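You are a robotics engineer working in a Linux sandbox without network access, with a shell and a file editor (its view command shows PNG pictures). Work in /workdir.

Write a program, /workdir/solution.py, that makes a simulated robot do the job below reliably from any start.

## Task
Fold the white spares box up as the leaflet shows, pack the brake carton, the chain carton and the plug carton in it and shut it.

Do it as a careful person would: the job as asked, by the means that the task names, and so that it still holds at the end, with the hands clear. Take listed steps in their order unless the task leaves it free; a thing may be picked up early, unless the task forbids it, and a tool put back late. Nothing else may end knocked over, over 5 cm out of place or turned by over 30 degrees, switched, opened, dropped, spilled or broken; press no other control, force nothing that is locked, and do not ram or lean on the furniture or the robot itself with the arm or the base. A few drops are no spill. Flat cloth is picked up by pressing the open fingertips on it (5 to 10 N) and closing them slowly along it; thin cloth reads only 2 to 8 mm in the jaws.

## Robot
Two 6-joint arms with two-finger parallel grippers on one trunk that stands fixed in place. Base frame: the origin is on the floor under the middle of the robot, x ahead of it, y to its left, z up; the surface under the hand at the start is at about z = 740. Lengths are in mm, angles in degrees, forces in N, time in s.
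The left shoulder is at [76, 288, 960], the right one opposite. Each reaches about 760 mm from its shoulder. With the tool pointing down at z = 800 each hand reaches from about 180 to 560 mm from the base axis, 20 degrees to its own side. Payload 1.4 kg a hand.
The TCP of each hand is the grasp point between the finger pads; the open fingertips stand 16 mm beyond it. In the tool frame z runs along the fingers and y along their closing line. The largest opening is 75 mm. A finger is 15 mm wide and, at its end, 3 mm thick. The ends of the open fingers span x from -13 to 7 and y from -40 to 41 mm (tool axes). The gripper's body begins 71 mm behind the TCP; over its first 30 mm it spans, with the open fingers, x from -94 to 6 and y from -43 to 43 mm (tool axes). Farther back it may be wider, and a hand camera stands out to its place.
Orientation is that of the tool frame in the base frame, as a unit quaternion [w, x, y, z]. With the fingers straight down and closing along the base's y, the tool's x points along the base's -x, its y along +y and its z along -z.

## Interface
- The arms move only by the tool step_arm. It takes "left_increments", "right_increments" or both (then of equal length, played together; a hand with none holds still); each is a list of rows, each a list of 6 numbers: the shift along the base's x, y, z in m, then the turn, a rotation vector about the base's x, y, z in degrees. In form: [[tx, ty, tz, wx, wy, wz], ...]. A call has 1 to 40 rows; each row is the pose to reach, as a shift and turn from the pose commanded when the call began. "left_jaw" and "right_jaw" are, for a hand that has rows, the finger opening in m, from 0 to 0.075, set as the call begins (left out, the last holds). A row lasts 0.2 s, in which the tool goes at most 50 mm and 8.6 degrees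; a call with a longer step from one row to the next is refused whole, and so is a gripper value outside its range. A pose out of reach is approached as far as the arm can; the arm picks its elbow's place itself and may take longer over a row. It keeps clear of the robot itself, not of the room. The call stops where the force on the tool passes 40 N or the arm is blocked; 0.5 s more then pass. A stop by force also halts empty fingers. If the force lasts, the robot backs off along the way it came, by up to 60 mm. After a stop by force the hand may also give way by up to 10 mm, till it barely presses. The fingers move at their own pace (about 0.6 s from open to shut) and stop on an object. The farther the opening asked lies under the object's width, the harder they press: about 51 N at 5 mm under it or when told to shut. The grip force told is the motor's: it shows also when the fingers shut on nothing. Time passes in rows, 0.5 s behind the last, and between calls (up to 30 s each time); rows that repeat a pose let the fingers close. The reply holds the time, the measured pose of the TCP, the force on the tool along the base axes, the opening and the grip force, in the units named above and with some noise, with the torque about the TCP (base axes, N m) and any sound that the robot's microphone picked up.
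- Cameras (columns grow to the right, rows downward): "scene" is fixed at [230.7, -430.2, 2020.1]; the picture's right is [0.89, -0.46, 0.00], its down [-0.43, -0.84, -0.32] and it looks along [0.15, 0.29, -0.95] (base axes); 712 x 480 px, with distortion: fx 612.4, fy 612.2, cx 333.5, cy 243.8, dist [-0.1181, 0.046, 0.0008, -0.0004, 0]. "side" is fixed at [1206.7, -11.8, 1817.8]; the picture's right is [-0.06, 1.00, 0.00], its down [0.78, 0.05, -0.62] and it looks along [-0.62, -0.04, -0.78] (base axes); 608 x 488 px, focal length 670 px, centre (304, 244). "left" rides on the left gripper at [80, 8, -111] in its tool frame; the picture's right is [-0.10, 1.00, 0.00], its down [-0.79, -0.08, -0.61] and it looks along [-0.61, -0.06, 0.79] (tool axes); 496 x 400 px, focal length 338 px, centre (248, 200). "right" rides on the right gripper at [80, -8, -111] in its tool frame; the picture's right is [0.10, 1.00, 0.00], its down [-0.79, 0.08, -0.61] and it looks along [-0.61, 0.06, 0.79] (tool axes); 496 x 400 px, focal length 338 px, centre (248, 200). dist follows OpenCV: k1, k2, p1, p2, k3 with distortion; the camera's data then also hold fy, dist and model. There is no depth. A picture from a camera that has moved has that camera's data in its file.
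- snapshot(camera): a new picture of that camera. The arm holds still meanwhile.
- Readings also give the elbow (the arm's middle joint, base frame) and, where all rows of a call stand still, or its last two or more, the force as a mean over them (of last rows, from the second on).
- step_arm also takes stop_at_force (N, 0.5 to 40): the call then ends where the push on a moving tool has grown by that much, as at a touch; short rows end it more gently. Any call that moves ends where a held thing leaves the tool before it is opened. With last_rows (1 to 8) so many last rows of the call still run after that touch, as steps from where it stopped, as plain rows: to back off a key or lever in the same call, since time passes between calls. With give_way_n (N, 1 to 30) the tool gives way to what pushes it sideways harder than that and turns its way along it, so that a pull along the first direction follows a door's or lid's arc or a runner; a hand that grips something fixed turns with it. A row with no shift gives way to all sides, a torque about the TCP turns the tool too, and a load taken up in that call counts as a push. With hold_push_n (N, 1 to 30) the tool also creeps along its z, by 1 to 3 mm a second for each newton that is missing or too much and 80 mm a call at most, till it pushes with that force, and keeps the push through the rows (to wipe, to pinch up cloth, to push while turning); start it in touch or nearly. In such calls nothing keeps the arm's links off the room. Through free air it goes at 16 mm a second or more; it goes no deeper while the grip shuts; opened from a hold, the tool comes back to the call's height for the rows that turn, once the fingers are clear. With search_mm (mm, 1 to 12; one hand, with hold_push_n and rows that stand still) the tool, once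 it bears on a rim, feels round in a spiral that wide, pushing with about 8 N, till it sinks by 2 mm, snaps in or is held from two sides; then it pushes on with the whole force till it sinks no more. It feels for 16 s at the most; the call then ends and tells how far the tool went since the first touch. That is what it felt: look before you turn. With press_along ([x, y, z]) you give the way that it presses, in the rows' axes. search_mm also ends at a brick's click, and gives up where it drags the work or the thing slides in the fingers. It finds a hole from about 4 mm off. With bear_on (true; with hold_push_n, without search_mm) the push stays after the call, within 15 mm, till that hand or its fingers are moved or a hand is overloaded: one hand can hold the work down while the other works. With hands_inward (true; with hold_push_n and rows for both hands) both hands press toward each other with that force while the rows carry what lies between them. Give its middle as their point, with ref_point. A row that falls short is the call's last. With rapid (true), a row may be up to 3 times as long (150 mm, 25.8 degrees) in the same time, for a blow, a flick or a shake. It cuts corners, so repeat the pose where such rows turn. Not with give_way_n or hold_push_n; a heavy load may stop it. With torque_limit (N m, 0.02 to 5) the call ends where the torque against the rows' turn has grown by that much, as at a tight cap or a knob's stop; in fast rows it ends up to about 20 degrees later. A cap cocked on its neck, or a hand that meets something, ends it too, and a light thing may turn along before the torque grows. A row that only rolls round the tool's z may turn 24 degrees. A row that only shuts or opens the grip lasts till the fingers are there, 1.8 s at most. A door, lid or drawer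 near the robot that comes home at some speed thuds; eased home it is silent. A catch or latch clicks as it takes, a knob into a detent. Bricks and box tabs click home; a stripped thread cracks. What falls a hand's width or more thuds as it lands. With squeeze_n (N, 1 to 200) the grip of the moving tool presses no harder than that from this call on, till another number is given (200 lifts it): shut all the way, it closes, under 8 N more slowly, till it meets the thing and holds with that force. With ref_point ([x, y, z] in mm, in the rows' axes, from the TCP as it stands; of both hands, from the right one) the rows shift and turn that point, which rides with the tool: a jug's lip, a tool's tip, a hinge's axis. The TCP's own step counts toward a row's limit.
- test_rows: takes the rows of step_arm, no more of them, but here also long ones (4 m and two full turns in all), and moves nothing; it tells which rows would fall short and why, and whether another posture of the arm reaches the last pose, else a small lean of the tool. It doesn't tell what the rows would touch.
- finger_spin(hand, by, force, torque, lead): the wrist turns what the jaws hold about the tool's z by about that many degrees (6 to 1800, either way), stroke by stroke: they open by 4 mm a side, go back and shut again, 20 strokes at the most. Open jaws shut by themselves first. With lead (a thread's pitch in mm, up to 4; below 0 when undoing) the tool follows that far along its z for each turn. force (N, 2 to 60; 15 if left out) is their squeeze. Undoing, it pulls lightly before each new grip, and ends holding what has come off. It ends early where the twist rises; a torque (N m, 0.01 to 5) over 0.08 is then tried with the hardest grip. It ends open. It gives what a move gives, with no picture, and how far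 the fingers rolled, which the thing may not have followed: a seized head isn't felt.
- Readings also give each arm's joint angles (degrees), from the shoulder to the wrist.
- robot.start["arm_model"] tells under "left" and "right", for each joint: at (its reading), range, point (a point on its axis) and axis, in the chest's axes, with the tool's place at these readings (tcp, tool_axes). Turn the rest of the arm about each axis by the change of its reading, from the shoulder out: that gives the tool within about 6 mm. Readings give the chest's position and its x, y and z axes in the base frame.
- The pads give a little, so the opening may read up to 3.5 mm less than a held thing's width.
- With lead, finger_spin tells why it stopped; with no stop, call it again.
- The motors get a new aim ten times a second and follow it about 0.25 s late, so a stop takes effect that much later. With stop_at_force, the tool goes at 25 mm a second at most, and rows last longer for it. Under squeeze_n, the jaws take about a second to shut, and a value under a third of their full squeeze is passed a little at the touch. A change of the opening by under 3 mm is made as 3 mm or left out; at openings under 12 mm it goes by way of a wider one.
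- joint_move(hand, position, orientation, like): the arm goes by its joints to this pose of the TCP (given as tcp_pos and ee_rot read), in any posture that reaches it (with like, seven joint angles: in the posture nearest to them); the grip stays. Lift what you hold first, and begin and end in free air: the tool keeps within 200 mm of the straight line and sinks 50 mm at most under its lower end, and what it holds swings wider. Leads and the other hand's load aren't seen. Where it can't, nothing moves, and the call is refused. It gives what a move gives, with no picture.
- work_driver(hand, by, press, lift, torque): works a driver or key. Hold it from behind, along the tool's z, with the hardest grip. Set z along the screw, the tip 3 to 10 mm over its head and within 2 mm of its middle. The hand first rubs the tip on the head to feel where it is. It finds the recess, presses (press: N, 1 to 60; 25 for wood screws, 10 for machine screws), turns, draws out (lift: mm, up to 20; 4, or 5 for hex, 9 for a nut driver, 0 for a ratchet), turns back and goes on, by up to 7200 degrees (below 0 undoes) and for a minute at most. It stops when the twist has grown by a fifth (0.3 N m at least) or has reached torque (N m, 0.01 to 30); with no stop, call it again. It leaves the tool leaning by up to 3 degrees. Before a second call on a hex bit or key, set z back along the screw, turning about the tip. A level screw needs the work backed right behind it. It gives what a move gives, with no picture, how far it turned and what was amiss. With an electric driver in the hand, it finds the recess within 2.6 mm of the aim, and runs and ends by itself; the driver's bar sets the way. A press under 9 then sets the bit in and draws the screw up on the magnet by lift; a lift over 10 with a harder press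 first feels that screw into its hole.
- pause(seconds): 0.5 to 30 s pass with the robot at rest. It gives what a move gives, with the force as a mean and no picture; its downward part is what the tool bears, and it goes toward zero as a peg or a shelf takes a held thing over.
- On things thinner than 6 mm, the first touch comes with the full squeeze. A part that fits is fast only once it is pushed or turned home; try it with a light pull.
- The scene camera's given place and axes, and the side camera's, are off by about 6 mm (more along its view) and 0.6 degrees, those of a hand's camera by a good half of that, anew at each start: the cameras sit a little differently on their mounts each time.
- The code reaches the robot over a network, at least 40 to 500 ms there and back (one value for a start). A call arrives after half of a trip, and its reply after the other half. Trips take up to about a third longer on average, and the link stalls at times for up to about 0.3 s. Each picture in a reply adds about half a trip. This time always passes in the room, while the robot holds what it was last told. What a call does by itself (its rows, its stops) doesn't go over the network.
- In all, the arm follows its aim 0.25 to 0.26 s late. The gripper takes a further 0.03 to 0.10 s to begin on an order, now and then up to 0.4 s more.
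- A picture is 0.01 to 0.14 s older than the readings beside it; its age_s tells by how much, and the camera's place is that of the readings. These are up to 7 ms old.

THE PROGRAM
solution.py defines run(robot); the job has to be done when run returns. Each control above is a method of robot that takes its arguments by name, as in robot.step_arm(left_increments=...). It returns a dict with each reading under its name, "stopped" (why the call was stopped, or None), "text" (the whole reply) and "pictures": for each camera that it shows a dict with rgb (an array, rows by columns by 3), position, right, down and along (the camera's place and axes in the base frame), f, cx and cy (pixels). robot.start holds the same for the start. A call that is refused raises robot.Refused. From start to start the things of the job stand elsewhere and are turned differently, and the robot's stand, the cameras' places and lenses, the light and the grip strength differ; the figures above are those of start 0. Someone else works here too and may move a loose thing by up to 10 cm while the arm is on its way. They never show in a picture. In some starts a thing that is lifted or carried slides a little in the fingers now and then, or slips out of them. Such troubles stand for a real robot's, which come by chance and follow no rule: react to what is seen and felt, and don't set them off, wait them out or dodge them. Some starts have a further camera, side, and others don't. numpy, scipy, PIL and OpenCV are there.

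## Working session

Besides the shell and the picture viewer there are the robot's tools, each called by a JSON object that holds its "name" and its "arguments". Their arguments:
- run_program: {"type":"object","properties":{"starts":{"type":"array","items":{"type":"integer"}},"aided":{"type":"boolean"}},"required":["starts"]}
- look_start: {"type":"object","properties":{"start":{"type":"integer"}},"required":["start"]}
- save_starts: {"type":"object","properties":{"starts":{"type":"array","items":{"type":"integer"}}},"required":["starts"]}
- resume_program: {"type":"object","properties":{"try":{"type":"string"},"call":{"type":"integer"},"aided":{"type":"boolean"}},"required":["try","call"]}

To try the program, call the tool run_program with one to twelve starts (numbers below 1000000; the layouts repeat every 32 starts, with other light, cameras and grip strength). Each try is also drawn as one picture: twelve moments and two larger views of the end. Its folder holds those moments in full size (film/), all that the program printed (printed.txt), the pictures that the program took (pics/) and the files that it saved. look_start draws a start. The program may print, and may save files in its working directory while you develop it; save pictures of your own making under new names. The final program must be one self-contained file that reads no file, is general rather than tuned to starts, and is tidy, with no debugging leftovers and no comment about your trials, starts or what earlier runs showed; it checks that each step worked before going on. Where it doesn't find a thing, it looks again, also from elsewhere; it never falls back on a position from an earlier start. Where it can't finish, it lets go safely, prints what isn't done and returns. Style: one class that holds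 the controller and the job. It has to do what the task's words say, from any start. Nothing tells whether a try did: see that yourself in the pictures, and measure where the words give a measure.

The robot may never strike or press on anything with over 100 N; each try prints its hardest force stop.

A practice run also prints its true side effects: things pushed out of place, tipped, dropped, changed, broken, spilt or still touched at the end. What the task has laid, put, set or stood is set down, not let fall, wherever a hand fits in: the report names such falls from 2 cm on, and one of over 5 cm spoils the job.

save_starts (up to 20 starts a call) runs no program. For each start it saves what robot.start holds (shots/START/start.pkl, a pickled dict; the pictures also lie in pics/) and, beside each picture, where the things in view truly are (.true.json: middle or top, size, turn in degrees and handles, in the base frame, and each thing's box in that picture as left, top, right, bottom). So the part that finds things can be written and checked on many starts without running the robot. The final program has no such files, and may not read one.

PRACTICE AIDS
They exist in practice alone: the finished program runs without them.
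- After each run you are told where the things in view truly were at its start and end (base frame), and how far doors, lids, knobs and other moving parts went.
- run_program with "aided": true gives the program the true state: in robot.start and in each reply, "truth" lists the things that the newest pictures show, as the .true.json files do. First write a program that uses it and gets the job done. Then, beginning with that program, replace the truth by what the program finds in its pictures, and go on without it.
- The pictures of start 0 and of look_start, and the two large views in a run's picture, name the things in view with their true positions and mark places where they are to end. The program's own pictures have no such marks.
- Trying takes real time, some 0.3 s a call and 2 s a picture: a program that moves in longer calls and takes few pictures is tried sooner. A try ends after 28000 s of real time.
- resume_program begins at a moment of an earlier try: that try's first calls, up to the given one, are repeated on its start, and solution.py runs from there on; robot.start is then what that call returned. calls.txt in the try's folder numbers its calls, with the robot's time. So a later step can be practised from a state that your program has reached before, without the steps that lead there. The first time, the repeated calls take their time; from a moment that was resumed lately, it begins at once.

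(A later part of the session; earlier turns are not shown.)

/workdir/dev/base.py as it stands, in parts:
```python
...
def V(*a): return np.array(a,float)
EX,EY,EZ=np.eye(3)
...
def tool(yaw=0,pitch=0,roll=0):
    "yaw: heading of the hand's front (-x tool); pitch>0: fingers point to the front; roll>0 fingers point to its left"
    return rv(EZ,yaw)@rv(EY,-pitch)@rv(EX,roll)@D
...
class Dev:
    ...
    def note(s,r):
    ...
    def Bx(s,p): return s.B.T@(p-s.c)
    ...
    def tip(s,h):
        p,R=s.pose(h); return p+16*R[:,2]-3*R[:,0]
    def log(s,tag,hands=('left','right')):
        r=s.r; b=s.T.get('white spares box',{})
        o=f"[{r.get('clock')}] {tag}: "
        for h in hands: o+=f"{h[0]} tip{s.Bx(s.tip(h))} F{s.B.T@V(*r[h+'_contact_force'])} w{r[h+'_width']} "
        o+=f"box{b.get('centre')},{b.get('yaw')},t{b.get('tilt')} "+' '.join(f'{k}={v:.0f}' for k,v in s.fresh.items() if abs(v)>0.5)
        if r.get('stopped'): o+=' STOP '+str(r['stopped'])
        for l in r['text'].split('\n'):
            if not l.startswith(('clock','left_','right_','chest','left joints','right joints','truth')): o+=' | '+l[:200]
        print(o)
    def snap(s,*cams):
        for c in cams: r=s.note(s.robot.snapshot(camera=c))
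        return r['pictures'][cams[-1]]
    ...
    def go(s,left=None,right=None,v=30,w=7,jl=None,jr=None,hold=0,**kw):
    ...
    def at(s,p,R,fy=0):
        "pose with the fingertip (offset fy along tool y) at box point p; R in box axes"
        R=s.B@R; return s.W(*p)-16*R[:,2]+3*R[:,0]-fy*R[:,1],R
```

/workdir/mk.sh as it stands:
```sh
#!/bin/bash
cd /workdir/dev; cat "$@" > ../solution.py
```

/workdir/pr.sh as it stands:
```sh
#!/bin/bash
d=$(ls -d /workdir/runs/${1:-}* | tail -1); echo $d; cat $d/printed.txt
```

View /tmp/a.png

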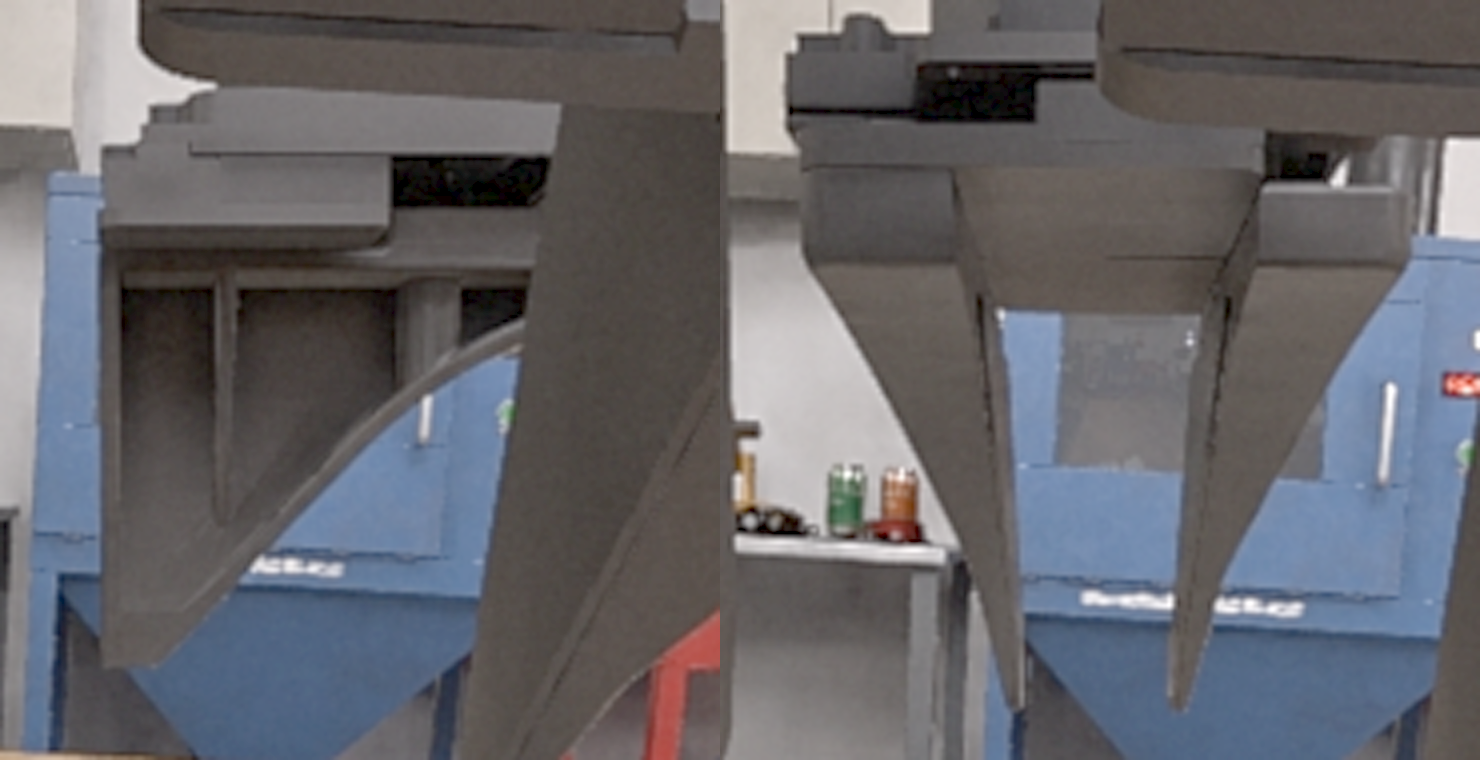

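```bash
cd /workdir; python3 - <<'EOF'
import re
s=open('dev/base.py').read()
s=s.replace("""        if r.get('stopped'): o+=' STOP '+str(r['stopped'])\n""","")
s=s.replace("""o+=' | '+l[:200]""","""o+=' | '+l.replace('the force on the tool changed by as much as was asked','touch').replace('out of reach, approached as far as the arm can','SHORT')[:110]""")
s=s.replace("""{r.get('clock')}""","""{r.get('clock'):.0f}""")
s=s.replace("""o+=f"box{b.get('centre')},{b.get('yaw')},t{b.get('tilt')} "+""","""bb=f"box{b.get('centre')},{b.get('yaw')},t{b.get('tilt')} "; o+=(bb if bb!=getattr(s,'bb','') else ''); s.bb=bb\n        o+=""")
open('dev/base.py','w').write(s)
EOF
cat > dev/e1.py <<'EOF'
def run(robot):
    s=Dev(robot); s.snap('side')
    Rl=tool(90,0,-25)
    Rr=tool(135,25)
    s.go(left=s.at((-151,0,100),Rl,-25),jl=50)
    s.go(right=[s.at((50,-20,100),Rr),s.at((50,-20,20),Rr)],jr=0)
    s.go(right=s.at((50,-20,-15),Rr),v=5,stop_at_force=5); s.log('touch',['right'])
    p,R=s.cmd['right']; s.go(right=(p-8*EZ,R),v=3,hold=2); s.log('press',['right'])
    sg=np.sign((s.B@Rl)[:,1]@s.B[:,0]); print('sg',sg)
    L=['left']
    s.go(left=s.at((-151,0,20),Rl,-sg*25)); s.log('above',L)
    s.go(left=s.at((-151,0,-15),Rl,-sg*25),v=4,stop_at_force=4); s.log('touch',L)
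    p,R=s.cmd['left']
    s.snap('left','side')
    for i in range(1,7):
        s.go(left=(p-EZ*(1+i*4*np.sin(np.radians(25))),R),v=3,jl=50-8*i,hold=1); s.log('in',L)
    s.snap('left','side')
    p,R=s.cmd['left']
    for i in range(8):
        p=p+s.B@V(1+i*0.7,0,5); s.go(left=(p,R),v=3); s.log('up',L)
    s.snap('left','side')
EOF
./mk.sh base.py e1.py
```

```text
(no output)
```

{"name": "run_program", "arguments": {"starts": [0], "aided": true}}

```text
start 0: the program ran to its end; ended at 32 s after 27 calls; force stops 0; side effects: spares box is still touched; picture: runs/006_start0/film.png
truly, at the start (base frame, mm): white spares box middle [360.0, 78.0, 741.0], turned -78.0 degrees; brake carton middle [439.0, -321.0, 762.0], turned 18.0 degrees; white spares box inside top [362.0, 79.0, 743.0], turned -78.0 degrees; chain carton middle [419.0, -238.0, 761.0], turned 8.0 degrees; plug carton middle [398.0, -156.0, 763.0], turned 17.0 degrees; white spares box front wall middle [262.0, 58.0, 741.0], turned to -0.0 degrees (shut 90.0, open 0.0); spares board middle [420.0, -243.0, 746.0], turned 14.0 degrees; white spares box wall top middle [235.0, 52.0, 741.0], turned to -0.0 degrees (shut 90.0, open 0.0); white spares box inner wall middle [208.0, 47.0, 741.0], turned to 0.0 degrees (shut 90.0, open 0.0); white spares box left side middle [335.0, 196.0, 741.0], turned to 0.0 degrees (shut 90.0, open 0.0); white spares box right side middle [385.0, -40.0, 741.0], turned to 0.0 degrees (shut 90.0, open 0.0); white spares box left front ear middle [235.0, 175.0, 741.0], turned to -0.0 degrees (shut 90.0, open 0.0); white spares box right front ear middle [285.0, -61.0, 741.0], turned to -0.0 degrees (shut 90.0, open 0.0); white spares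 box back wall middle [459.0, 99.0, 741.0], turned to -0.0 degrees (shut 90.0, open 0.0); white spares box left back ear middle [434.0, 217.0, 741.0], turned to 0.0 degrees (shut 90.0, open 0.0); white spares box right back ear middle [483.0, -19.0, 741.0], turned to 0.0 degrees (shut 90.0, open 0.0)
truly, at the end (base frame, mm): white spares box middle [362.0, 75.0, 741.0], turned -78.0 degrees; brake carton middle [439.0, -321.0, 762.0], turned 18.0 degrees; white spares box inside top [363.0, 75.0, 743.0], turned -78.0 degrees; chain carton middle [419.0, -238.0, 761.0], turned 8.0 degrees; plug carton middle [398.0, -156.0, 763.0], turned 17.0 degrees; white spares box left side middle [336.0, 193.0, 741.0], turned to -0.0 degrees (shut 90.0, open 0.0); white spares box right side middle [387.0, -43.0, 742.0], turned to 0.0 degrees (shut 90.0, open 0.0); white spares box front wall middle [263.0, 54.0, 742.0], turned to 0.0 degrees (shut 90.0, open 0.0); white spares box right front ear middle [287.0, -64.0, 742.0], turned to 0.0 degrees (shut 90.0, open 0.0); white spares box left front ear middle [236.0, 171.0, 742.0], turned to 0.2 degrees (shut 90.0, open 0.0); white spares box wall top middle [236.0, 48.0, 742.0], turned to -0.0 degrees (shut 90.0, open 0.0); white spares box left back ear middle [434.0, 214.0, 742.0], turned to 0.5 degrees (shut 90.0, open 0.0); white spares box inner wall middle [210.0, 43.0, 742.0], turned to -0.0 degrees (shut 90.0, open 0.0); white spares box back wall middle [460.0, 96.0, 741.0], turned to 0.0 degrees (shut 90.0, open 0.0); white spares box right back ear middle [485.0, -22.0, 742.0], turned to 0.0 degrees (shut 90.0, open 0.0); white spares box left lid wing middle [534.0, 224.0, 742.0], turned to -0.0 degrees (shut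 90.0, open 0.0)
truly, parts that move: white spares box front wall turns from 90 (shut) to 0 (open) degrees: -0 at the start, -0 to -0 on the way, 0 at the end; white spares box wall top turns from 90 (shut) to 0 (open) degrees: -0 at the start, -0 to -0 on the way, -0 at the end; white spares box inner wall turns from 90 (shut) to 0 (open) degrees: 0 at the start, 0 to 0 on the way, -0 at the end; white spares box left side turns from 90 (shut) to 0 (open) degrees: 0 at the start, -0.2 to 0 on the way, -0 at the end; white spares box right side turns from 90 (shut) to 0 (open) degrees: 0 at the start, 0 to 0 on the way, 0 at the end; white spares box left front ear turns from 90 (shut) to 0 (open) degrees: -0 at the start, -0 to 0.2 on the way, 0.2 at the end; white spares box right front ear turns from 90 (shut) to 0 (open) degrees: -0 at the start, -0 to -0 on the way, 0 at the end; white spares box back wall turns from 90 (shut) to 0 (open) degrees: -0 at the start, -0 to -0 on the way, 0 at the end
[7] touch: r tip[ 49.8 -19.9   6.5] F[ 0.5 -0.8  1.3] w0.0 box[360.0, 78.0, 741.0],-78.0,t0  | stopped in row 5 (right hand): touch; the commanded pose now lies on the row's line, as far along as the tool 
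[9] press: r tip[ 50.6 -20.5   4.2] F[ 5.5 -7.2 20.9] w0.0 
sg -1.0
[11] above: l tip[-128.1   -0.9   31. ] F[-0.6  0.9  2.1] w50.0 
[13] touch: l tip[-126.2   -1.4   10.4] F[-0.8 -0.8  1.4] w50.0 box[360.0, 79.0, 741.0],-78.0,t0  | stopped in row 8 (left hand): touch; the commanded pose now lies on the row's line, as far along as the tool g
[15] in: l tip[-126.5   -0.7    9. ] F[-0.1 -1.2  2.1] w42.0 
[16] in: l tip[-126.9   -1.     8.1] F[-1.5 -0.6  5.6] w34.0 
[17] in: l tip[-130.1   -0.8    6. ] F[-3.  -2.4  9.7] w25.8 box[360.0, 78.0, 741.0],-78.0,t0 
[18] in: l tip[-133.    -2.5    4.2] F[-7.4  1.7 16.8] w17.8 box[361.0, 78.0, 742.0],-78.0,t0 
[20] in: l tip[-136.1   -2.4    2.4] F[-9.8 -0.8 21.6] w9.8 box[361.0, 77.0, 742.0],-78.0,t0 
[21] in: l tip[-139.8   -1.9    0.6] F[-10.7  -0.2  22.1] w1.8 box[361.0, 75.0, 742.0],-78.0,t0 
[23] up: l tip[-139.8   -2.4    1.6] F[-8.8  3.4  8.3] w1.8 box[362.0, 75.0, 741.0],-78.0,t0 
[24] up: l tip[-132.8   -3.8    5.9] F[-0.5  0.7 -3.2] w1.5 
[25] up: l tip[-128.3   -1.    12.2] F[-1.   0.9 -2.5] w1.5 
[26] up: l tip[-125.4   -1.3   16.1] F[-0.3 -0.5 -2.5] w1.5 
[27] up: l tip[-121.    -0.8   22.7] F[-0.8  0.5 -3.7] w1.5 
[29] up: l tip[-115.9   -0.7   27.4] F[ 0.1  0.5 -2.6] w1.5 
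[30] up: l tip[-109.8   -1.6   33. ] F[ 0.2  0.3 -3. ] w1.5 
[32] up: l tip[-103.6   -2.4   36.8] F[-1.3 -1.2 -2. ] w1.5
```

```bash
cd /workdir; ./pr.sh | head -12; python3 mont.py last left,right,side 0.8 3 '1:'
```

```text
/workdir/runs/006_start0
[7] touch: r tip[ 49.8 -19.9   6.5] F[ 0.5 -0.8  1.3] w0.0 box[360.0, 78.0, 741.0],-78.0,t0  | stopped in row 5 (right hand): touch; the commanded pose now lies on the row's line, as far along as the tool 
[9] press: r tip[ 50.6 -20.5   4.2] F[ 5.5 -7.2 20.9] w0.0 
sg -1.0
[11] above: l tip[-128.1   -0.9   31. ] F[-0.6  0.9  2.1] w50.0 
[13] touch: l tip[-126.2   -1.4   10.4] F[-0.8 -0.8  1.4] w50.0 box[360.0, 79.0, 741.0],-78.0,t0  | stopped in row 8 (left hand): touch; the commanded pose now lies on the row's line, as far along as the tool g
[15] in: l tip[-126.5   -0.7    9. ] F[-0.1 -1.2  2.1] w42.0 
[16] in: l tip[-126.9   -1.     8.1] F[-1.5 -0.6  5.6] w34.0 
[17] in: l tip[-130.1   -0.8    6. ] F[-3.  -2.4  9.7] w25.8 box[360.0, 78.0, 741.0],-78.0,t0 
[18] in: l tip[-133.    -2.5    4.2] F[-7.4  1.7 16.8] w17.8 box[361.0, 78.0, 742.0],-78.0,t0 
[20] in: l tip[-136.1   -2.4    2.4] F[-9.8 -0.8 21.6] w9.8 box[361.0, 77.0, 742.0],-78.0,t0 
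[21] in: l tip[-139.8   -1.9    0.6] F[-10.7  -0.2  22.1] w1.8 box[361.0, 75.0, 742.0],-78.0,t0 
/workdir/runs/006_start0 6
```

View /tmp/a.png

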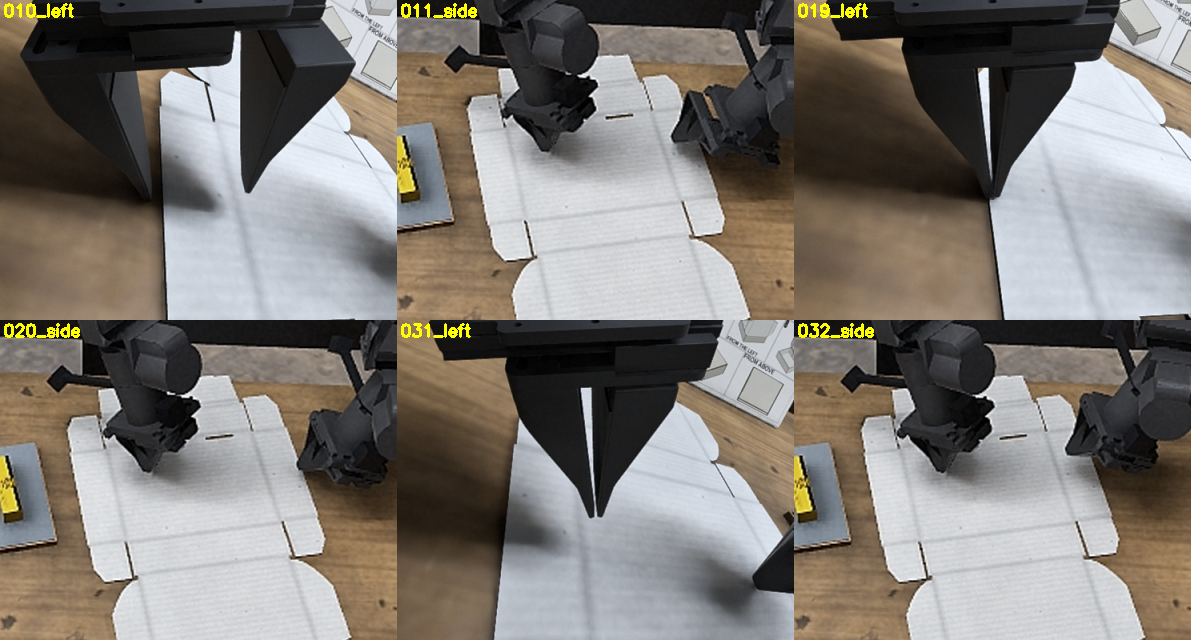

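```bash
cd /workdir; cat > dev/e1.py <<'EOF'
def run(robot):
    s=Dev(robot); s.snap('side')
    Rr=tool(135,25)
    s.go(left=s.at((-151,0,100),tool(90,0,-25),37.5),jl=75)
    s.go(right=[s.at((50,-20,100),Rr),s.at((50,-20,20),Rr)],jr=0)
    s.go(right=s.at((50,-20,-15),Rr),v=5,stop_at_force=5)
    p,R=s.cmd['right']; s.go(right=(p-8*EZ,R),v=3,hold=2); s.log('press',['right'])
    L=['left']
    for roll,up in ((25,1),(40,1),(12,1)):
        print('roll',roll)
        Rl=tool(90,0,-roll)
        s.go(left=[s.at((-153,0,40),Rl,37.5),s.at((-153,0,15),Rl,37.5)])
        s.go(left=s.at((-153,0,-15),Rl,37.5),v=3,stop_at_force=3); s.log('touch',L)
        p,R=s.cmd['left']
        for i in range(5):
            p=p+s.B@V(3.5,0,up*(i==0)); s.go(left=(p,R),v=2); s.log('in',L)
        s.snap('left')
        for i in range(4):
            p=p+s.B@V(0.5+i*0.5,0,4); s.go(left=(p,R),v=2); s.log('up',L)
        s.snap('left','side')
        if s.ang['ls']>5: break
        s.go(left=(p+30*EZ,R))
    if s.ang['ls']>5:
        for a in (45,70,90,110,130,150):
            for b in np.arange(max(s.ang['ls'],20),a+1,5):
                pass
            def arc(b,r=36): return s.at((-96.5-r*np.cos(np.radians(b))-1.5*np.sin(np.radians(b)),0,1.5+r*np.sin(np.radians(b))),tool(90,0,-25),37.5)
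            s.go(left=[arc(b) for b in np.linspace(s.ang['ls'],a,6)],v=8,hold=1); s.log(f'fold {a}',L)
            s.go(left=[arc(b) for b in np.linspace(a,20,10)],v=8,hold=1); s.log(f'back',L)
            s.note(robot.pause(seconds=3)); s.log('wait',L)
        s.snap('left','side')
EOF
./mk.sh base.py e1.py
```

```text
(no output)
```

{"name": "run_program", "arguments": {"starts": [0], "aided": true}}

```text
start 0: the program ran to its end; ended at 60 s after 50 calls; force stops 0; side effects: none; picture: runs/007_start0/film.png
truly, at the start (base frame, mm): white spares box middle [360.0, 78.0, 741.0], turned -78.0 degrees; brake carton middle [439.0, -321.0, 762.0], turned 18.0 degrees; white spares box inside top [362.0, 79.0, 743.0], turned -78.0 degrees; chain carton middle [419.0, -238.0, 761.0], turned 8.0 degrees; plug carton middle [398.0, -156.0, 763.0], turned 17.0 degrees; white spares box front wall middle [262.0, 58.0, 741.0], turned to -0.0 degrees (shut 90.0, open 0.0); spares board middle [420.0, -243.0, 746.0], turned 14.0 degrees; white spares box wall top middle [235.0, 52.0, 741.0], turned to -0.0 degrees (shut 90.0, open 0.0); white spares box inner wall middle [208.0, 47.0, 741.0], turned to 0.0 degrees (shut 90.0, open 0.0); white spares box left side middle [335.0, 196.0, 741.0], turned to 0.0 degrees (shut 90.0, open 0.0); white spares box right side middle [385.0, -40.0, 741.0], turned to 0.0 degrees (shut 90.0, open 0.0); white spares box left front ear middle [235.0, 175.0, 741.0], turned to -0.0 degrees (shut 90.0, open 0.0); white spares box right front ear middle [285.0, -61.0, 741.0], turned to -0.0 degrees (shut 90.0, open 0.0); white spares box back wall middle [459.0, 99.0, 741.0], turned to -0.0 degrees (shut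 90.0, open 0.0); white spares box left back ear middle [434.0, 217.0, 741.0], turned to 0.0 degrees (shut 90.0, open 0.0); white spares box right back ear middle [483.0, -19.0, 741.0], turned to 0.0 degrees (shut 90.0, open 0.0)
truly, at the end (base frame, mm): white spares box middle [363.0, 68.0, 742.0], turned -77.0 degrees; brake carton middle [439.0, -321.0, 762.0], turned 18.0 degrees; white spares box inside top [364.0, 69.0, 743.0], turned -77.0 degrees; chain carton middle [419.0, -238.0, 761.0], turned 8.0 degrees; plug carton middle [398.0, -156.0, 763.0], turned 17.0 degrees; white spares box left side middle [335.0, 186.0, 742.0], turned to -0.0 degrees (shut 90.0, open 0.0); white spares box right side middle [391.0, -49.0, 742.0], turned to 0.0 degrees (shut 90.0, open 0.0); white spares box front wall middle [265.0, 45.0, 742.0], turned to 0.0 degrees (shut 90.0, open 0.0); white spares box right front ear middle [291.0, -72.0, 742.0], turned to 0.0 degrees (shut 90.0, open 0.0); white spares box wall top middle [238.0, 39.0, 742.0], turned to -0.0 degrees (shut 90.0, open 0.0); white spares box left front ear middle [235.0, 162.0, 742.0], turned to 0.0 degrees (shut 90.0, open 0.0); white spares box left back ear middle [432.0, 209.0, 742.0], turned to 0.0 degrees (shut 90.0, open 0.0); white spares box inner wall middle [212.0, 33.0, 742.0], turned to -0.0 degrees (shut 90.0, open 0.0); white spares box back wall middle [461.0, 92.0, 742.0], turned to -0.0 degrees (shut 90.0, open 0.0); white spares box right back ear middle [488.0, -26.0, 742.0], turned to 0.0 degrees (shut 90.0, open 0.0); white spares box left lid wing middle [531.0, 222.0, 742.0], turned to -0.0 degrees (shut 90.0, open 0.0)
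truly, parts that move: white spares box front wall turns from 90 (shut) to 0 (open) degrees: -0 at the start, -0 to -0 on the way, 0 at the end; white spares box wall top turns from 90 (shut) to 0 (open) degrees: -0 at the start, -0 to -0 on the way, -0 at the end; white spares box inner wall turns from 90 (shut) to 0 (open) degrees: 0 at the start, 0 to 0 on the way, -0 at the end; white spares box left side turns from 90 (shut) to 0 (open) degrees: 0 at the start, 0 to 1.3 on the way, -0 at the end; white spares box right side turns from 90 (shut) to 0 (open) degrees: 0 at the start, 0 to 0 on the way, 0 at the end; white spares box left front ear turns from 90 (shut) to 0 (open) degrees: -0 at the start, -0 to -0 on the way, 0 at the end; white spares box right front ear turns from 90 (shut) to 0 (open) degrees: -0 at the start, -0 to -0 on the way, 0 at the end; white spares box back wall turns from 90 (shut) to 0 (open) degrees: -0 at the start, -0 to -0 on the way, -0 at the end
1] w75.0 box[360.0, 79.0, 741.0],-78.0,t0  | stopped in row 7 (left hand): touch; the commanded pose now lies on the row's line, as far along as the tool g
[14] in: l tip[-116.3    0.9   15.5] F[-0.1  0.7 -1.2] w75.0 
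[15] in: l tip[-112.4    2.7   16.5] F[-1.  -2.9  1.5] w75.0 
[16] in: l tip[-108.8    2.2   17. ] F[-2.1 -2.7  1. ] w75.0 
[17] in: l tip[-108.3    0.8   14.7] F[-2.6 -3.1  2.2] w75.0 
[18] in: l tip[-107.8    0.7   14.3] F[-5.6  0.8  7.1] w75.0 
[20] up: l tip[-107.8    0.9   15.7] F[-2.3  3.  -2.8] w75.0 ls=1
[21] up: l tip[-103.4    0.1   21.7] F[-0.2 -0.8 -3. ] w75.0 box[360.0, 78.0, 741.0],-78.0,t0 ls=1
[23] up: l tip[-99.9   3.   26.3] F[ 0.2 -1.6 -1.2] w75.0 box[360.0, 79.0, 741.0],-78.0,t0 ls=1
[24] up: l tip[-98.5   3.   31.1] F[ 1.3  1.8 -2.3] w75.0 ls=1
roll 40
[29] touch: l tip[-126.     0.7   29.2] F[-0.2 -0.9 -1.4] w75.0 ls=1 | stopped in row 5 (left hand): touch; the commanded pose now lies on the row's line, as far along as the tool g
[30] in: l tip[-122.1   -0.3   29.2] F[-0.3  0.2 -0.7] w75.0 ls=1
[32] in: l tip[-118.4   -1.3   29.6] F[-0.9  3.9 -2. ] w75.0 ls=1
[33] in: l tip[-115.    -0.3   29.9] F[-0.5 -1.6  1.5] w75.0 ls=1
[34] in: l tip[-111.5   -0.6   30.2] F[-0.8 -0.1  0.4] w75.0 ls=1
[35] in: l tip[-107.7   -1.4   30.3] F[-0.8  3.2 -2.7] w75.0 ls=1
[37] up: l tip[-106.4   -0.4   33.9] F[-0.5  1.6 -3.5] w75.0 ls=1
[38] up: l tip[-105.8   -0.9   39. ] F[-0.6  0.6 -2. ] w75.0 ls=1
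[40] up: l tip[-103.4   -1.9   41.9] F[-2.   1.  -2.6] w75.0 ls=1
[41] up: l tip[-101.3   -0.1   46.6] F[-0.3 -0.  -2.9] w75.0 ls=1
roll 12
[47] touch: l tip[-113.6   -0.7    8. ] F[1.3 2.9 2.7] w75.0 ls=1 | stopped in row 8 (left hand): touch; the commanded pose now lies on the row's line, as far along as the tool g
[48] in: l tip[-112.3   -0.7    8.2] F[ 0.1  1.5 -1. ] w75.0 ls=1
[49] in: l tip[-108.9   -0.     9. ] F[-1.8 -0.5  0.1] w75.0 box[360.0, 78.0, 741.0],-78.0,t0 ls=1
[50] in: l tip[-108.2   -1.     9.5] F[-2.3 -2.8  2.3] w75.0 box[361.0, 75.0, 742.0],-78.0,t0 ls=1
[51] in: l tip[-108.4    1.     9.8] F[-1.9 -0.7 -0.2] w75.0 box[362.0, 71.0, 742.0],-77.0,t0 ls=1
[52] in: l tip[-107.9    0.7    9.8] F[-1.9 -2.   4.2] w75.0 box[363.0, 69.0, 741.0],-77.0,t0 
[54] up: l tip[-108.1    1.2   12.2] F[ 0.7  2.6 -3.2] w75.0 box[363.0, 68.0, 742.0],-77.0,t0 
[56] up: l tip[-108.2    0.8   15.3] F[-0.2  0.5 -2.2] w75.0 
[57] up: l tip[-105.4    0.4   18.6] F[ 0.   0.2 -2.2] w75.0 
[58] up: l tip[-103.7   -0.8   23.6] F[-0.9 -0.3 -2.3] w75.0
```

```bash
cd /workdir; ./pr.sh | head -14; python3 mont.py last left,right,side 0.8 3 '1:'
```

```text
/workdir/runs/007_start0
[9] press: r tip[ 50.7 -20.5   4.2] F[ 5.5 -7.4 21. ] w0.0 box[360.0, 78.0, 741.0],-78.0,t0 
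roll 25
[12] touch: l tip[-118.2    1.7   15.4] F[-1.   2.2  2.1] w75.0 box[360.0, 79.0, 741.0],-78.0,t0  | stopped in row 7 (left hand): touch; the commanded pose now lies on the row's line, as far along as the tool g
[14] in: l tip[-116.3    0.9   15.5] F[-0.1  0.7 -1.2] w75.0 
[15] in: l tip[-112.4    2.7   16.5] F[-1.  -2.9  1.5] w75.0 
[16] in: l tip[-108.8    2.2   17. ] F[-2.1 -2.7  1. ] w75.0 
[17] in: l tip[-108.3    0.8   14.7] F[-2.6 -3.1  2.2] w75.0 
[18] in: l tip[-107.8    0.7   14.3] F[-5.6  0.8  7.1] w75.0 
[20] up: l tip[-107.8    0.9   15.7] F[-2.3  3.  -2.8] w75.0 ls=1
[21] up: l tip[-103.4    0.1   21.7] F[-0.2 -0.8 -3. ] w75.0 box[360.0, 78.0, 741.0],-78.0,t0 ls=1
[23] up: l tip[-99.9   3.   26.3] F[ 0.2 -1.6 -1.2] w75.0 box[360.0, 79.0, 741.0],-78.0,t0 ls=1
[24] up: l tip[-98.5   3.   31.1] F[ 1.3  1.8 -2.3] w75.0 ls=1
roll 40
/workdir/runs/007_start0 9
```

View /tmp/a.png

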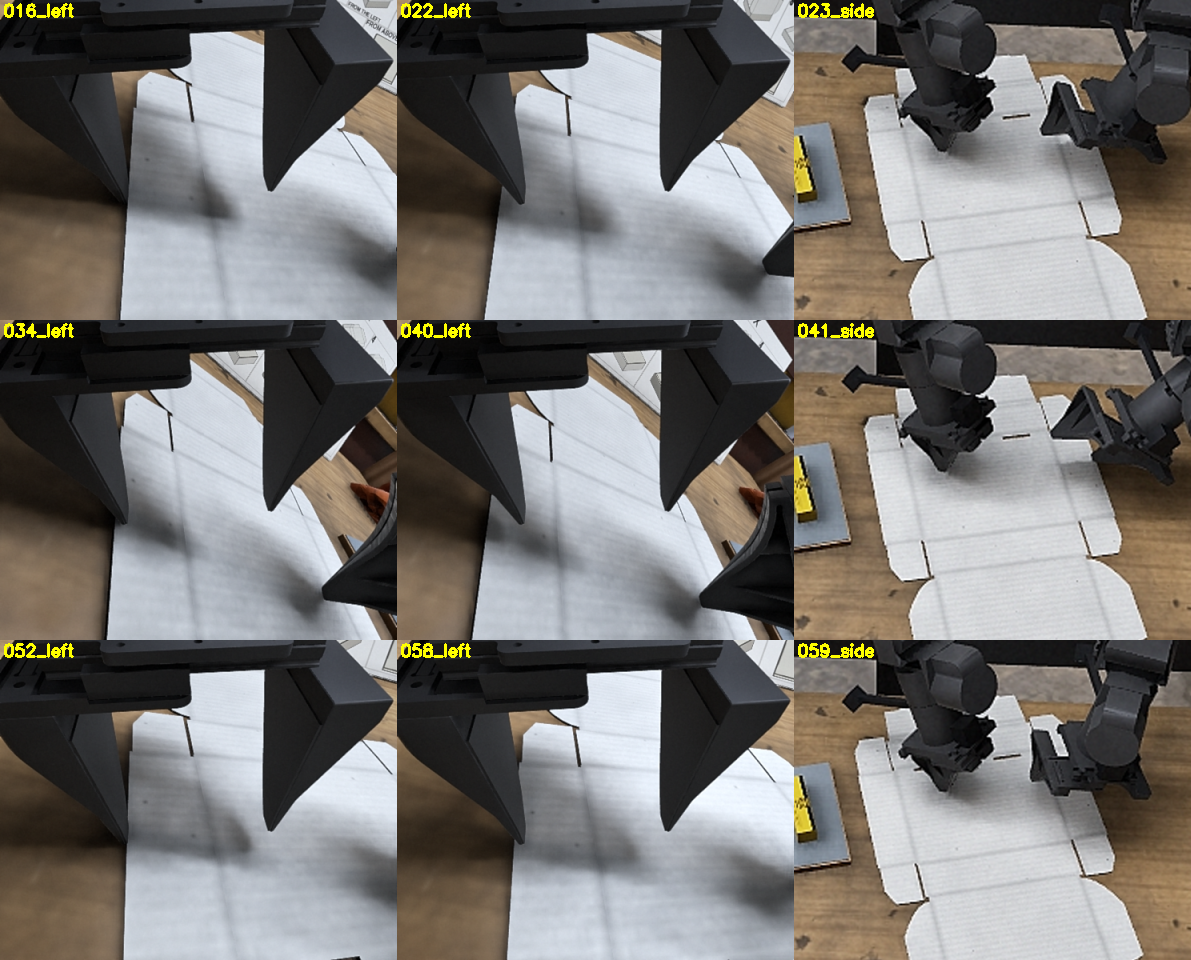

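```bash
cd /workdir; cat > dev/e1.py <<'EOF'
def run(robot):
    s=Dev(robot); s.snap('side')
    Rr=tool(135,25)
    s.go(left=s.at((-151,0,100),tool(90,0,-25),37.5),jl=75)
    s.go(right=[s.at((50,-20,100),Rr),s.at((50,-20,10),Rr)],jr=0)
    s.go(right=[s.cmd['right']],hold=5,hold_push_n=15,bear_on=True,press_along=[0,0,-1]); s.log('press',['right'])
    L=['left']
    for roll,up in ((25,0),(40,0),(12,0)):
        print('roll',roll)
        Rl=tool(90,0,-roll)
        s.go(left=[s.at((-153,0,40),Rl,37.5),s.at((-153,0,10),Rl,37.5)])
        s.go(left=s.at((-153,0,-15),Rl,37.5),v=3,stop_at_force=6); s.log('touch')
        p,R=s.cmd['left']
        for i in range(4):
            p=p+s.B@V(5,0,up*(i==0)); s.go(left=(p,R),v=2); s.log('in',L)
        s.snap('left')
        for i in range(4):
            p=p+s.B@V(1+i*0.5,0,3); s.go(left=(p,R),v=1); s.log('up',L)
        s.snap('left','side'); s.log('end')
        if s.ang['ls']>5: break
        s.go(left=(p+30*EZ,R))
    if s.ang['ls']>5:
        for a in (45,70,90,110,130,150):
            def arc(b,r=36): return s.at((-96.5-r*np.cos(np.radians(b))-1.5*np.sin(np.radians(b)),0,1.5+r*np.sin(np.radians(b))),tool(90,0,-25),37.5)
            s.go(left=[arc(b) for b in np.linspace(s.ang['ls'],a,6)],v=8,hold=1); s.log(f'fold {a}',L)
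            s.go(left=[arc(b) for b in np.linspace(a,20,10)],v=8,hold=1); s.log(f'back',L)
            s.note(robot.pause(seconds=3)); s.log('wait',L)
        s.snap('left','side')
EOF
./mk.sh base.py e1.py
```

```text
(no output)
```

{"name": "run_program", "arguments": {"starts": [0], "aided": true}}

```text
start 0: the program ran to its end; ended at 60 s after 46 calls; force stops 0; side effects: spares box is still touched; picture: runs/008_start0/film.png
truly, at the start (base frame, mm): white spares box middle [360.0, 78.0, 741.0], turned -78.0 degrees; brake carton middle [439.0, -321.0, 762.0], turned 18.0 degrees; white spares box inside top [362.0, 79.0, 743.0], turned -78.0 degrees; chain carton middle [419.0, -238.0, 761.0], turned 8.0 degrees; plug carton middle [398.0, -156.0, 763.0], turned 17.0 degrees; white spares box front wall middle [262.0, 58.0, 741.0], turned to -0.0 degrees (shut 90.0, open 0.0); spares board middle [420.0, -243.0, 746.0], turned 14.0 degrees; white spares box wall top middle [235.0, 52.0, 741.0], turned to -0.0 degrees (shut 90.0, open 0.0); white spares box inner wall middle [208.0, 47.0, 741.0], turned to 0.0 degrees (shut 90.0, open 0.0); white spares box left side middle [335.0, 196.0, 741.0], turned to 0.0 degrees (shut 90.0, open 0.0); white spares box right side middle [385.0, -40.0, 741.0], turned to 0.0 degrees (shut 90.0, open 0.0); white spares box left front ear middle [235.0, 175.0, 741.0], turned to -0.0 degrees (shut 90.0, open 0.0); white spares box right front ear middle [285.0, -61.0, 741.0], turned to -0.0 degrees (shut 90.0, open 0.0); white spares box back wall middle [459.0, 99.0, 741.0], turned to -0.0 degrees (shut 90.0, open 0.0); white spares box left back ear middle [434.0, 217.0, 741.0],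 turned to 0.0 degrees (shut 90.0, open 0.0); white spares box right back ear middle [483.0, -19.0, 741.0], turned to 0.0 degrees (shut 90.0, open 0.0)
truly, at the end (base frame, mm): white spares box middle [361.0, 80.0, 741.0], turned -78.0 degrees; brake carton middle [439.0, -321.0, 762.0], turned 18.0 degrees; white spares box inside top [363.0, 80.0, 743.0], turned -78.0 degrees; chain carton middle [419.0, -238.0, 761.0], turned 8.0 degrees; plug carton middle [398.0, -156.0, 763.0], turned 17.0 degrees; white spares box left side middle [336.0, 198.0, 741.0], turned to 0.0 degrees (shut 90.0, open 0.0); white spares box right side middle [386.0, -39.0, 741.0], turned to 0.0 degrees (shut 90.0, open 0.0); white spares box front wall middle [262.0, 59.0, 742.0], turned to 0.0 degrees (shut 90.0, open 0.0); white spares box right front ear middle [286.0, -60.0, 742.0], turned to 0.0 degrees (shut 90.0, open 0.0); white spares box wall top middle [236.0, 53.0, 742.0], turned to -0.0 degrees (shut 90.0, open 0.0); white spares box left front ear middle [236.0, 176.0, 742.0], turned to 0.0 degrees (shut 90.0, open 0.0); white spares box left back ear middle [434.0, 218.0, 742.0], turned to 0.0 degrees (shut 90.0, open 0.0); white spares box inner wall middle [209.0, 48.0, 742.0], turned to -0.0 degrees (shut 90.0, open 0.0); white spares box back wall middle [460.0, 100.0, 741.0], turned to 0.0 degrees (shut 90.0, open 0.0); white spares box right back ear middle [484.0, -18.0, 742.0], turned to 0.0 degrees (shut 90.0, open 0.0); white spares box left lid wing middle [533.0, 228.0, 742.0], turned to -0.0 degrees (shut 90.0, open 0.0)
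truly, parts that move: white spares box front wall turns from 90 (shut) to 0 (open) degrees: -0 at the start, -0 to -0 on the way, 0 at the end; white spares box wall top turns from 90 (shut) to 0 (open) degrees: -0 at the start, -0 to -0 on the way, -0 at the end; white spares box inner wall turns from 90 (shut) to 0 (open) degrees: 0 at the start, 0 to 0 on the way, -0 at the end; white spares box left side turns from 90 (shut) to 0 (open) degrees: 0 at the start, 0 to 0.5 on the way, 0 at the end; white spares box right side turns from 90 (shut) to 0 (open) degrees: 0 at the start, 0 to 0 on the way, 0 at the end; white spares box left front ear turns from 90 (shut) to 0 (open) degrees: -0 at the start, -0 to -0 on the way, 0 at the end; white spares box right front ear turns from 90 (shut) to 0 (open) degrees: -0 at the start, -0 to -0 on the way, 0 at the end; white spares box back wall turns from 90 (shut) to 0 (open) degrees: -0 at the start, -0 to -0 on the way, 0 at the end
0.  -19.9   4.6] F[ 2.3 -4.2 17.2] w0.0  | stopped in row 6 (left hand): touch; the commanded pose now lies on the row's line, as far along as the tool g
[12] in: l tip[-117.    -0.3   14.7] F[-5.4 -0.6  8.6] w75.0 box[360.0, 79.0, 741.0],-78.0,t0 
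[13] in: l tip[-116.5   -0.8   14. ] F[-6.6  2.1  9.7] w75.0 
[15] in: l tip[-115.9   -1.2   12.9] F[-10.4  -1.   16.1] w75.0 
[16] in: l tip[-115.4   -1.3   12.3] F[-10.5  -2.   15.3] w75.0 
[18] up: l tip[-107.8   -1.7   14.9] F[-2.4  0.3  1.5] w75.0 
[20] up: l tip[-107.6   -2.7   14.2] F[-4.5  2.5 -2. ] w75.0 
[21] up: l tip[-96.9  -2.4  21.9] F[-0.3  0.2 -1.7] w75.0 
[23] up: l tip[-92.6  -1.6  24.8] F[ 0.4  0.4 -2.5] w75.0 
[23] end: l tip[-92.6  -1.6  24.8] F[ 0.4  0.4 -2.5] w75.0 r tip[ 50.7 -19.9   4.6] F[ 3.1 -3.8 17.2] w0.0 
roll 40
[28] touch: l tip[-124.2   -1.9   25. ] F[-0.4  2.8 -0.5] w75.0 r tip[ 50.4 -20.8   4.6] F[ 2.8 -3.5 16. ] w0.0 box[361.0, 79.0, 741.0],-78.0,t0  | stopped in row 6 (left hand): touch; the commanded pose now lies on the row's line, as far along as the tool g
[30] in: l tip[-122.9   -2.4   24. ] F[-7.4  1.7  6.4] w75.0 
[31] in: l tip[-121.9   -2.5   23.1] F[-12.3  -0.9  13.5] w75.0 
[32] in: l tip[-120.8   -2.8   22. ] F[-17.    0.4  22.3] w75.0 
[34] in: l tip[-120.1   -3.1   21. ] F[-21.5   2.6  28.2] w75.0 
[36] up: l tip[-120.    -3.    21.2] F[-17.9   3.2  20.7] w75.0 
[37] up: l tip[-104.9   -1.5   28.8] F[-0.3  0.1  1.5] w75.0 
[39] up: l tip[-100.7   -1.2   30.5] F[-0.7  1.2 -1.6] w75.0 
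[40] up: l tip[-98.4  -1.2  33.9] F[ 0.4  0.6 -2.5] w75.0 
[40] end: l tip[-98.4  -1.2  33.9] F[ 0.4  0.6 -2.5] w75.0 r tip[ 49.9 -20.5   4.7] F[ 4.2 -5.3 17.4] w0.0 
roll 12
[46] touch: l tip[-115.6    0.7    7.4] F[-0.3  2.4  2.3] w75.0 r tip[ 49.9 -20.2   4.7] F[ 3.8 -4.9 17.5] w0.0  | stopped in row 6 (left hand): touch; the commanded pose now lies on the row's line, as far along as the tool g
[47] in: l tip[-110.9    2.     8.4] F[-0.3 -2.1  1.4] w75.0 
[49] in: l tip[-108.6    0.8    7.4] F[-1.2 -1.3  0.8] w75.0 
[50] in: l tip[-108.     0.3    6.5] F[-4.3 -2.9  3.9] w75.0 
[51] in: l tip[-107.5    0.     5.7] F[-6.5 -3.   4.8] w75.0 
[53] up: l tip[-107.3    0.1    6.4] F[-5.2  1.6 -2.5] w75.0 
[55] up: l tip[-98.1  -1.1  11.3] F[-0.5  1.4 -2.1] w75.0 
[56] up: l tip[-94.    0.5  15. ] F[-0.6  0.  -1.7] w75.0 
[58] up: l tip[-91.2   1.3  17.8] F[-0.1 -1.5 -1.9] w75.0 
[58] end: l tip[-91.2   1.3  17.8] F[-0.1 -1.5 -1.9] w75.0 r tip[ 49.7 -20.    4.7] F[ 3.6 -4.3 15.7] w0.0
```

```bash
cd /workdir; ./pr.sh | head -14; python3 mont.py last left,right,side 0.8 3 '1:'
```

```text
/workdir/runs/008_start0
[7] press: r tip[ 49.7 -19.9   5.1] F[ 0.5 -1.  12.4] w0.0 box[360.0, 78.0, 741.0],-78.0,t0 
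roll 25
[11] touch: l tip[-119.2   -0.    15.4] F[-1.3  2.4  1.4] w75.0 r tip[ 50.  -19.9   4.6] F[ 2.3 -4.2 17.2] w0.0  | stopped in row 6 (left hand): touch; the commanded pose now lies on the row's line, as far along as the tool g
[12] in: l tip[-117.    -0.3   14.7] F[-5.4 -0.6  8.6] w75.0 box[360.0, 79.0, 741.0],-78.0,t0 
[13] in: l tip[-116.5   -0.8   14. ] F[-6.6  2.1  9.7] w75.0 
[15] in: l tip[-115.9   -1.2   12.9] F[-10.4  -1.   16.1] w75.0 
[16] in: l tip[-115.4   -1.3   12.3] F[-10.5  -2.   15.3] w75.0 
[18] up: l tip[-107.8   -1.7   14.9] F[-2.4  0.3  1.5] w75.0 
[20] up: l tip[-107.6   -2.7   14.2] F[-4.5  2.5 -2. ] w75.0 
[21] up: l tip[-96.9  -2.4  21.9] F[-0.3  0.2 -1.7] w75.0 
[23] up: l tip[-92.6  -1.6  24.8] F[ 0.4  0.4 -2.5] w75.0 
[23] end: l tip[-92.6  -1.6  24.8] F[ 0.4  0.4 -2.5] w75.0 r tip[ 50.7 -19.9   4.6] F[ 3.1 -3.8 17.2] w0.0 
roll 40
/workdir/runs/008_start0 9
```

```bash
cd /workdir
cat > dev/e1.py <<'EOF'
def run(robot):
    s=Dev(robot); s.snap('side')
    Rr=tool(135,25)
    s.go(left=s.at((-151,0,100),tool(90,0,0),37.5),jl=75)
    s.go(right=[s.at((50,-20,100),Rr),s.at((50,-20,10),Rr)],jr=0)
    s.go(right=[s.cmd['right']],hold=5,hold_push_n=20,bear_on=True,press_along=[0,0,-1]); s.log('press',['right'])
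    L=['left']
    for roll,push in ((4,30),(-4,30)):
        print('roll',roll)
        Rl=tool(90,0,-roll)
        s.go(left=[s.at((-150,0,40),Rl,37.5),s.at((-150,0,10),Rl,37.5)])
        s.go(left=s.at((-150,0,-15),Rl,37.5),v=3,stop_at_force=6); s.log('touch',L)
        p,R=s.cmd['left']
        for i in range(3):
            p=p+s.B@V(push/3,0,0.5*(i==0)); s.go(left=(p,R),v=2); s.log('in',L)
        s.snap('left')
        for i in range(10):
            p=p+s.B@V(0,0,2); s.go(left=(p,R),v=1); s.log('up',L)
            if s.Bx(s.tip('left'))[2]>14: break
        s.snap('left','side'); s.log('end')
        if s.ang['ls']>5: break
        s.go(left=(p+30*EZ,R))
    if s.ang['ls']>5:
        for a in (45,70,90,110,130,150):
            def arc(b,r=36): return s.at((-96.5-r*np.cos(np.radians(b))-1.5*np.sin(np.radians(b)),0,1.5+r*np.sin(np.radians(b))),tool(90,0,-25),37.5)
            s.go(left=[arc(b) for b in np.linspace(s.ang['ls'],a,6)],v=8,hold=1); s.log(f'fold {a}',L)
            s.go(left=[arc(b) for b in np.linspace(a,20,10)],v=8,hold=1); s.log(f'back',L)
            s.note(robot.pause(seconds=3)); s.log('wait',L)
        s.snap('left','side')
EOF
./mk.sh base.py e1.py
```

```text
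(no output)
```

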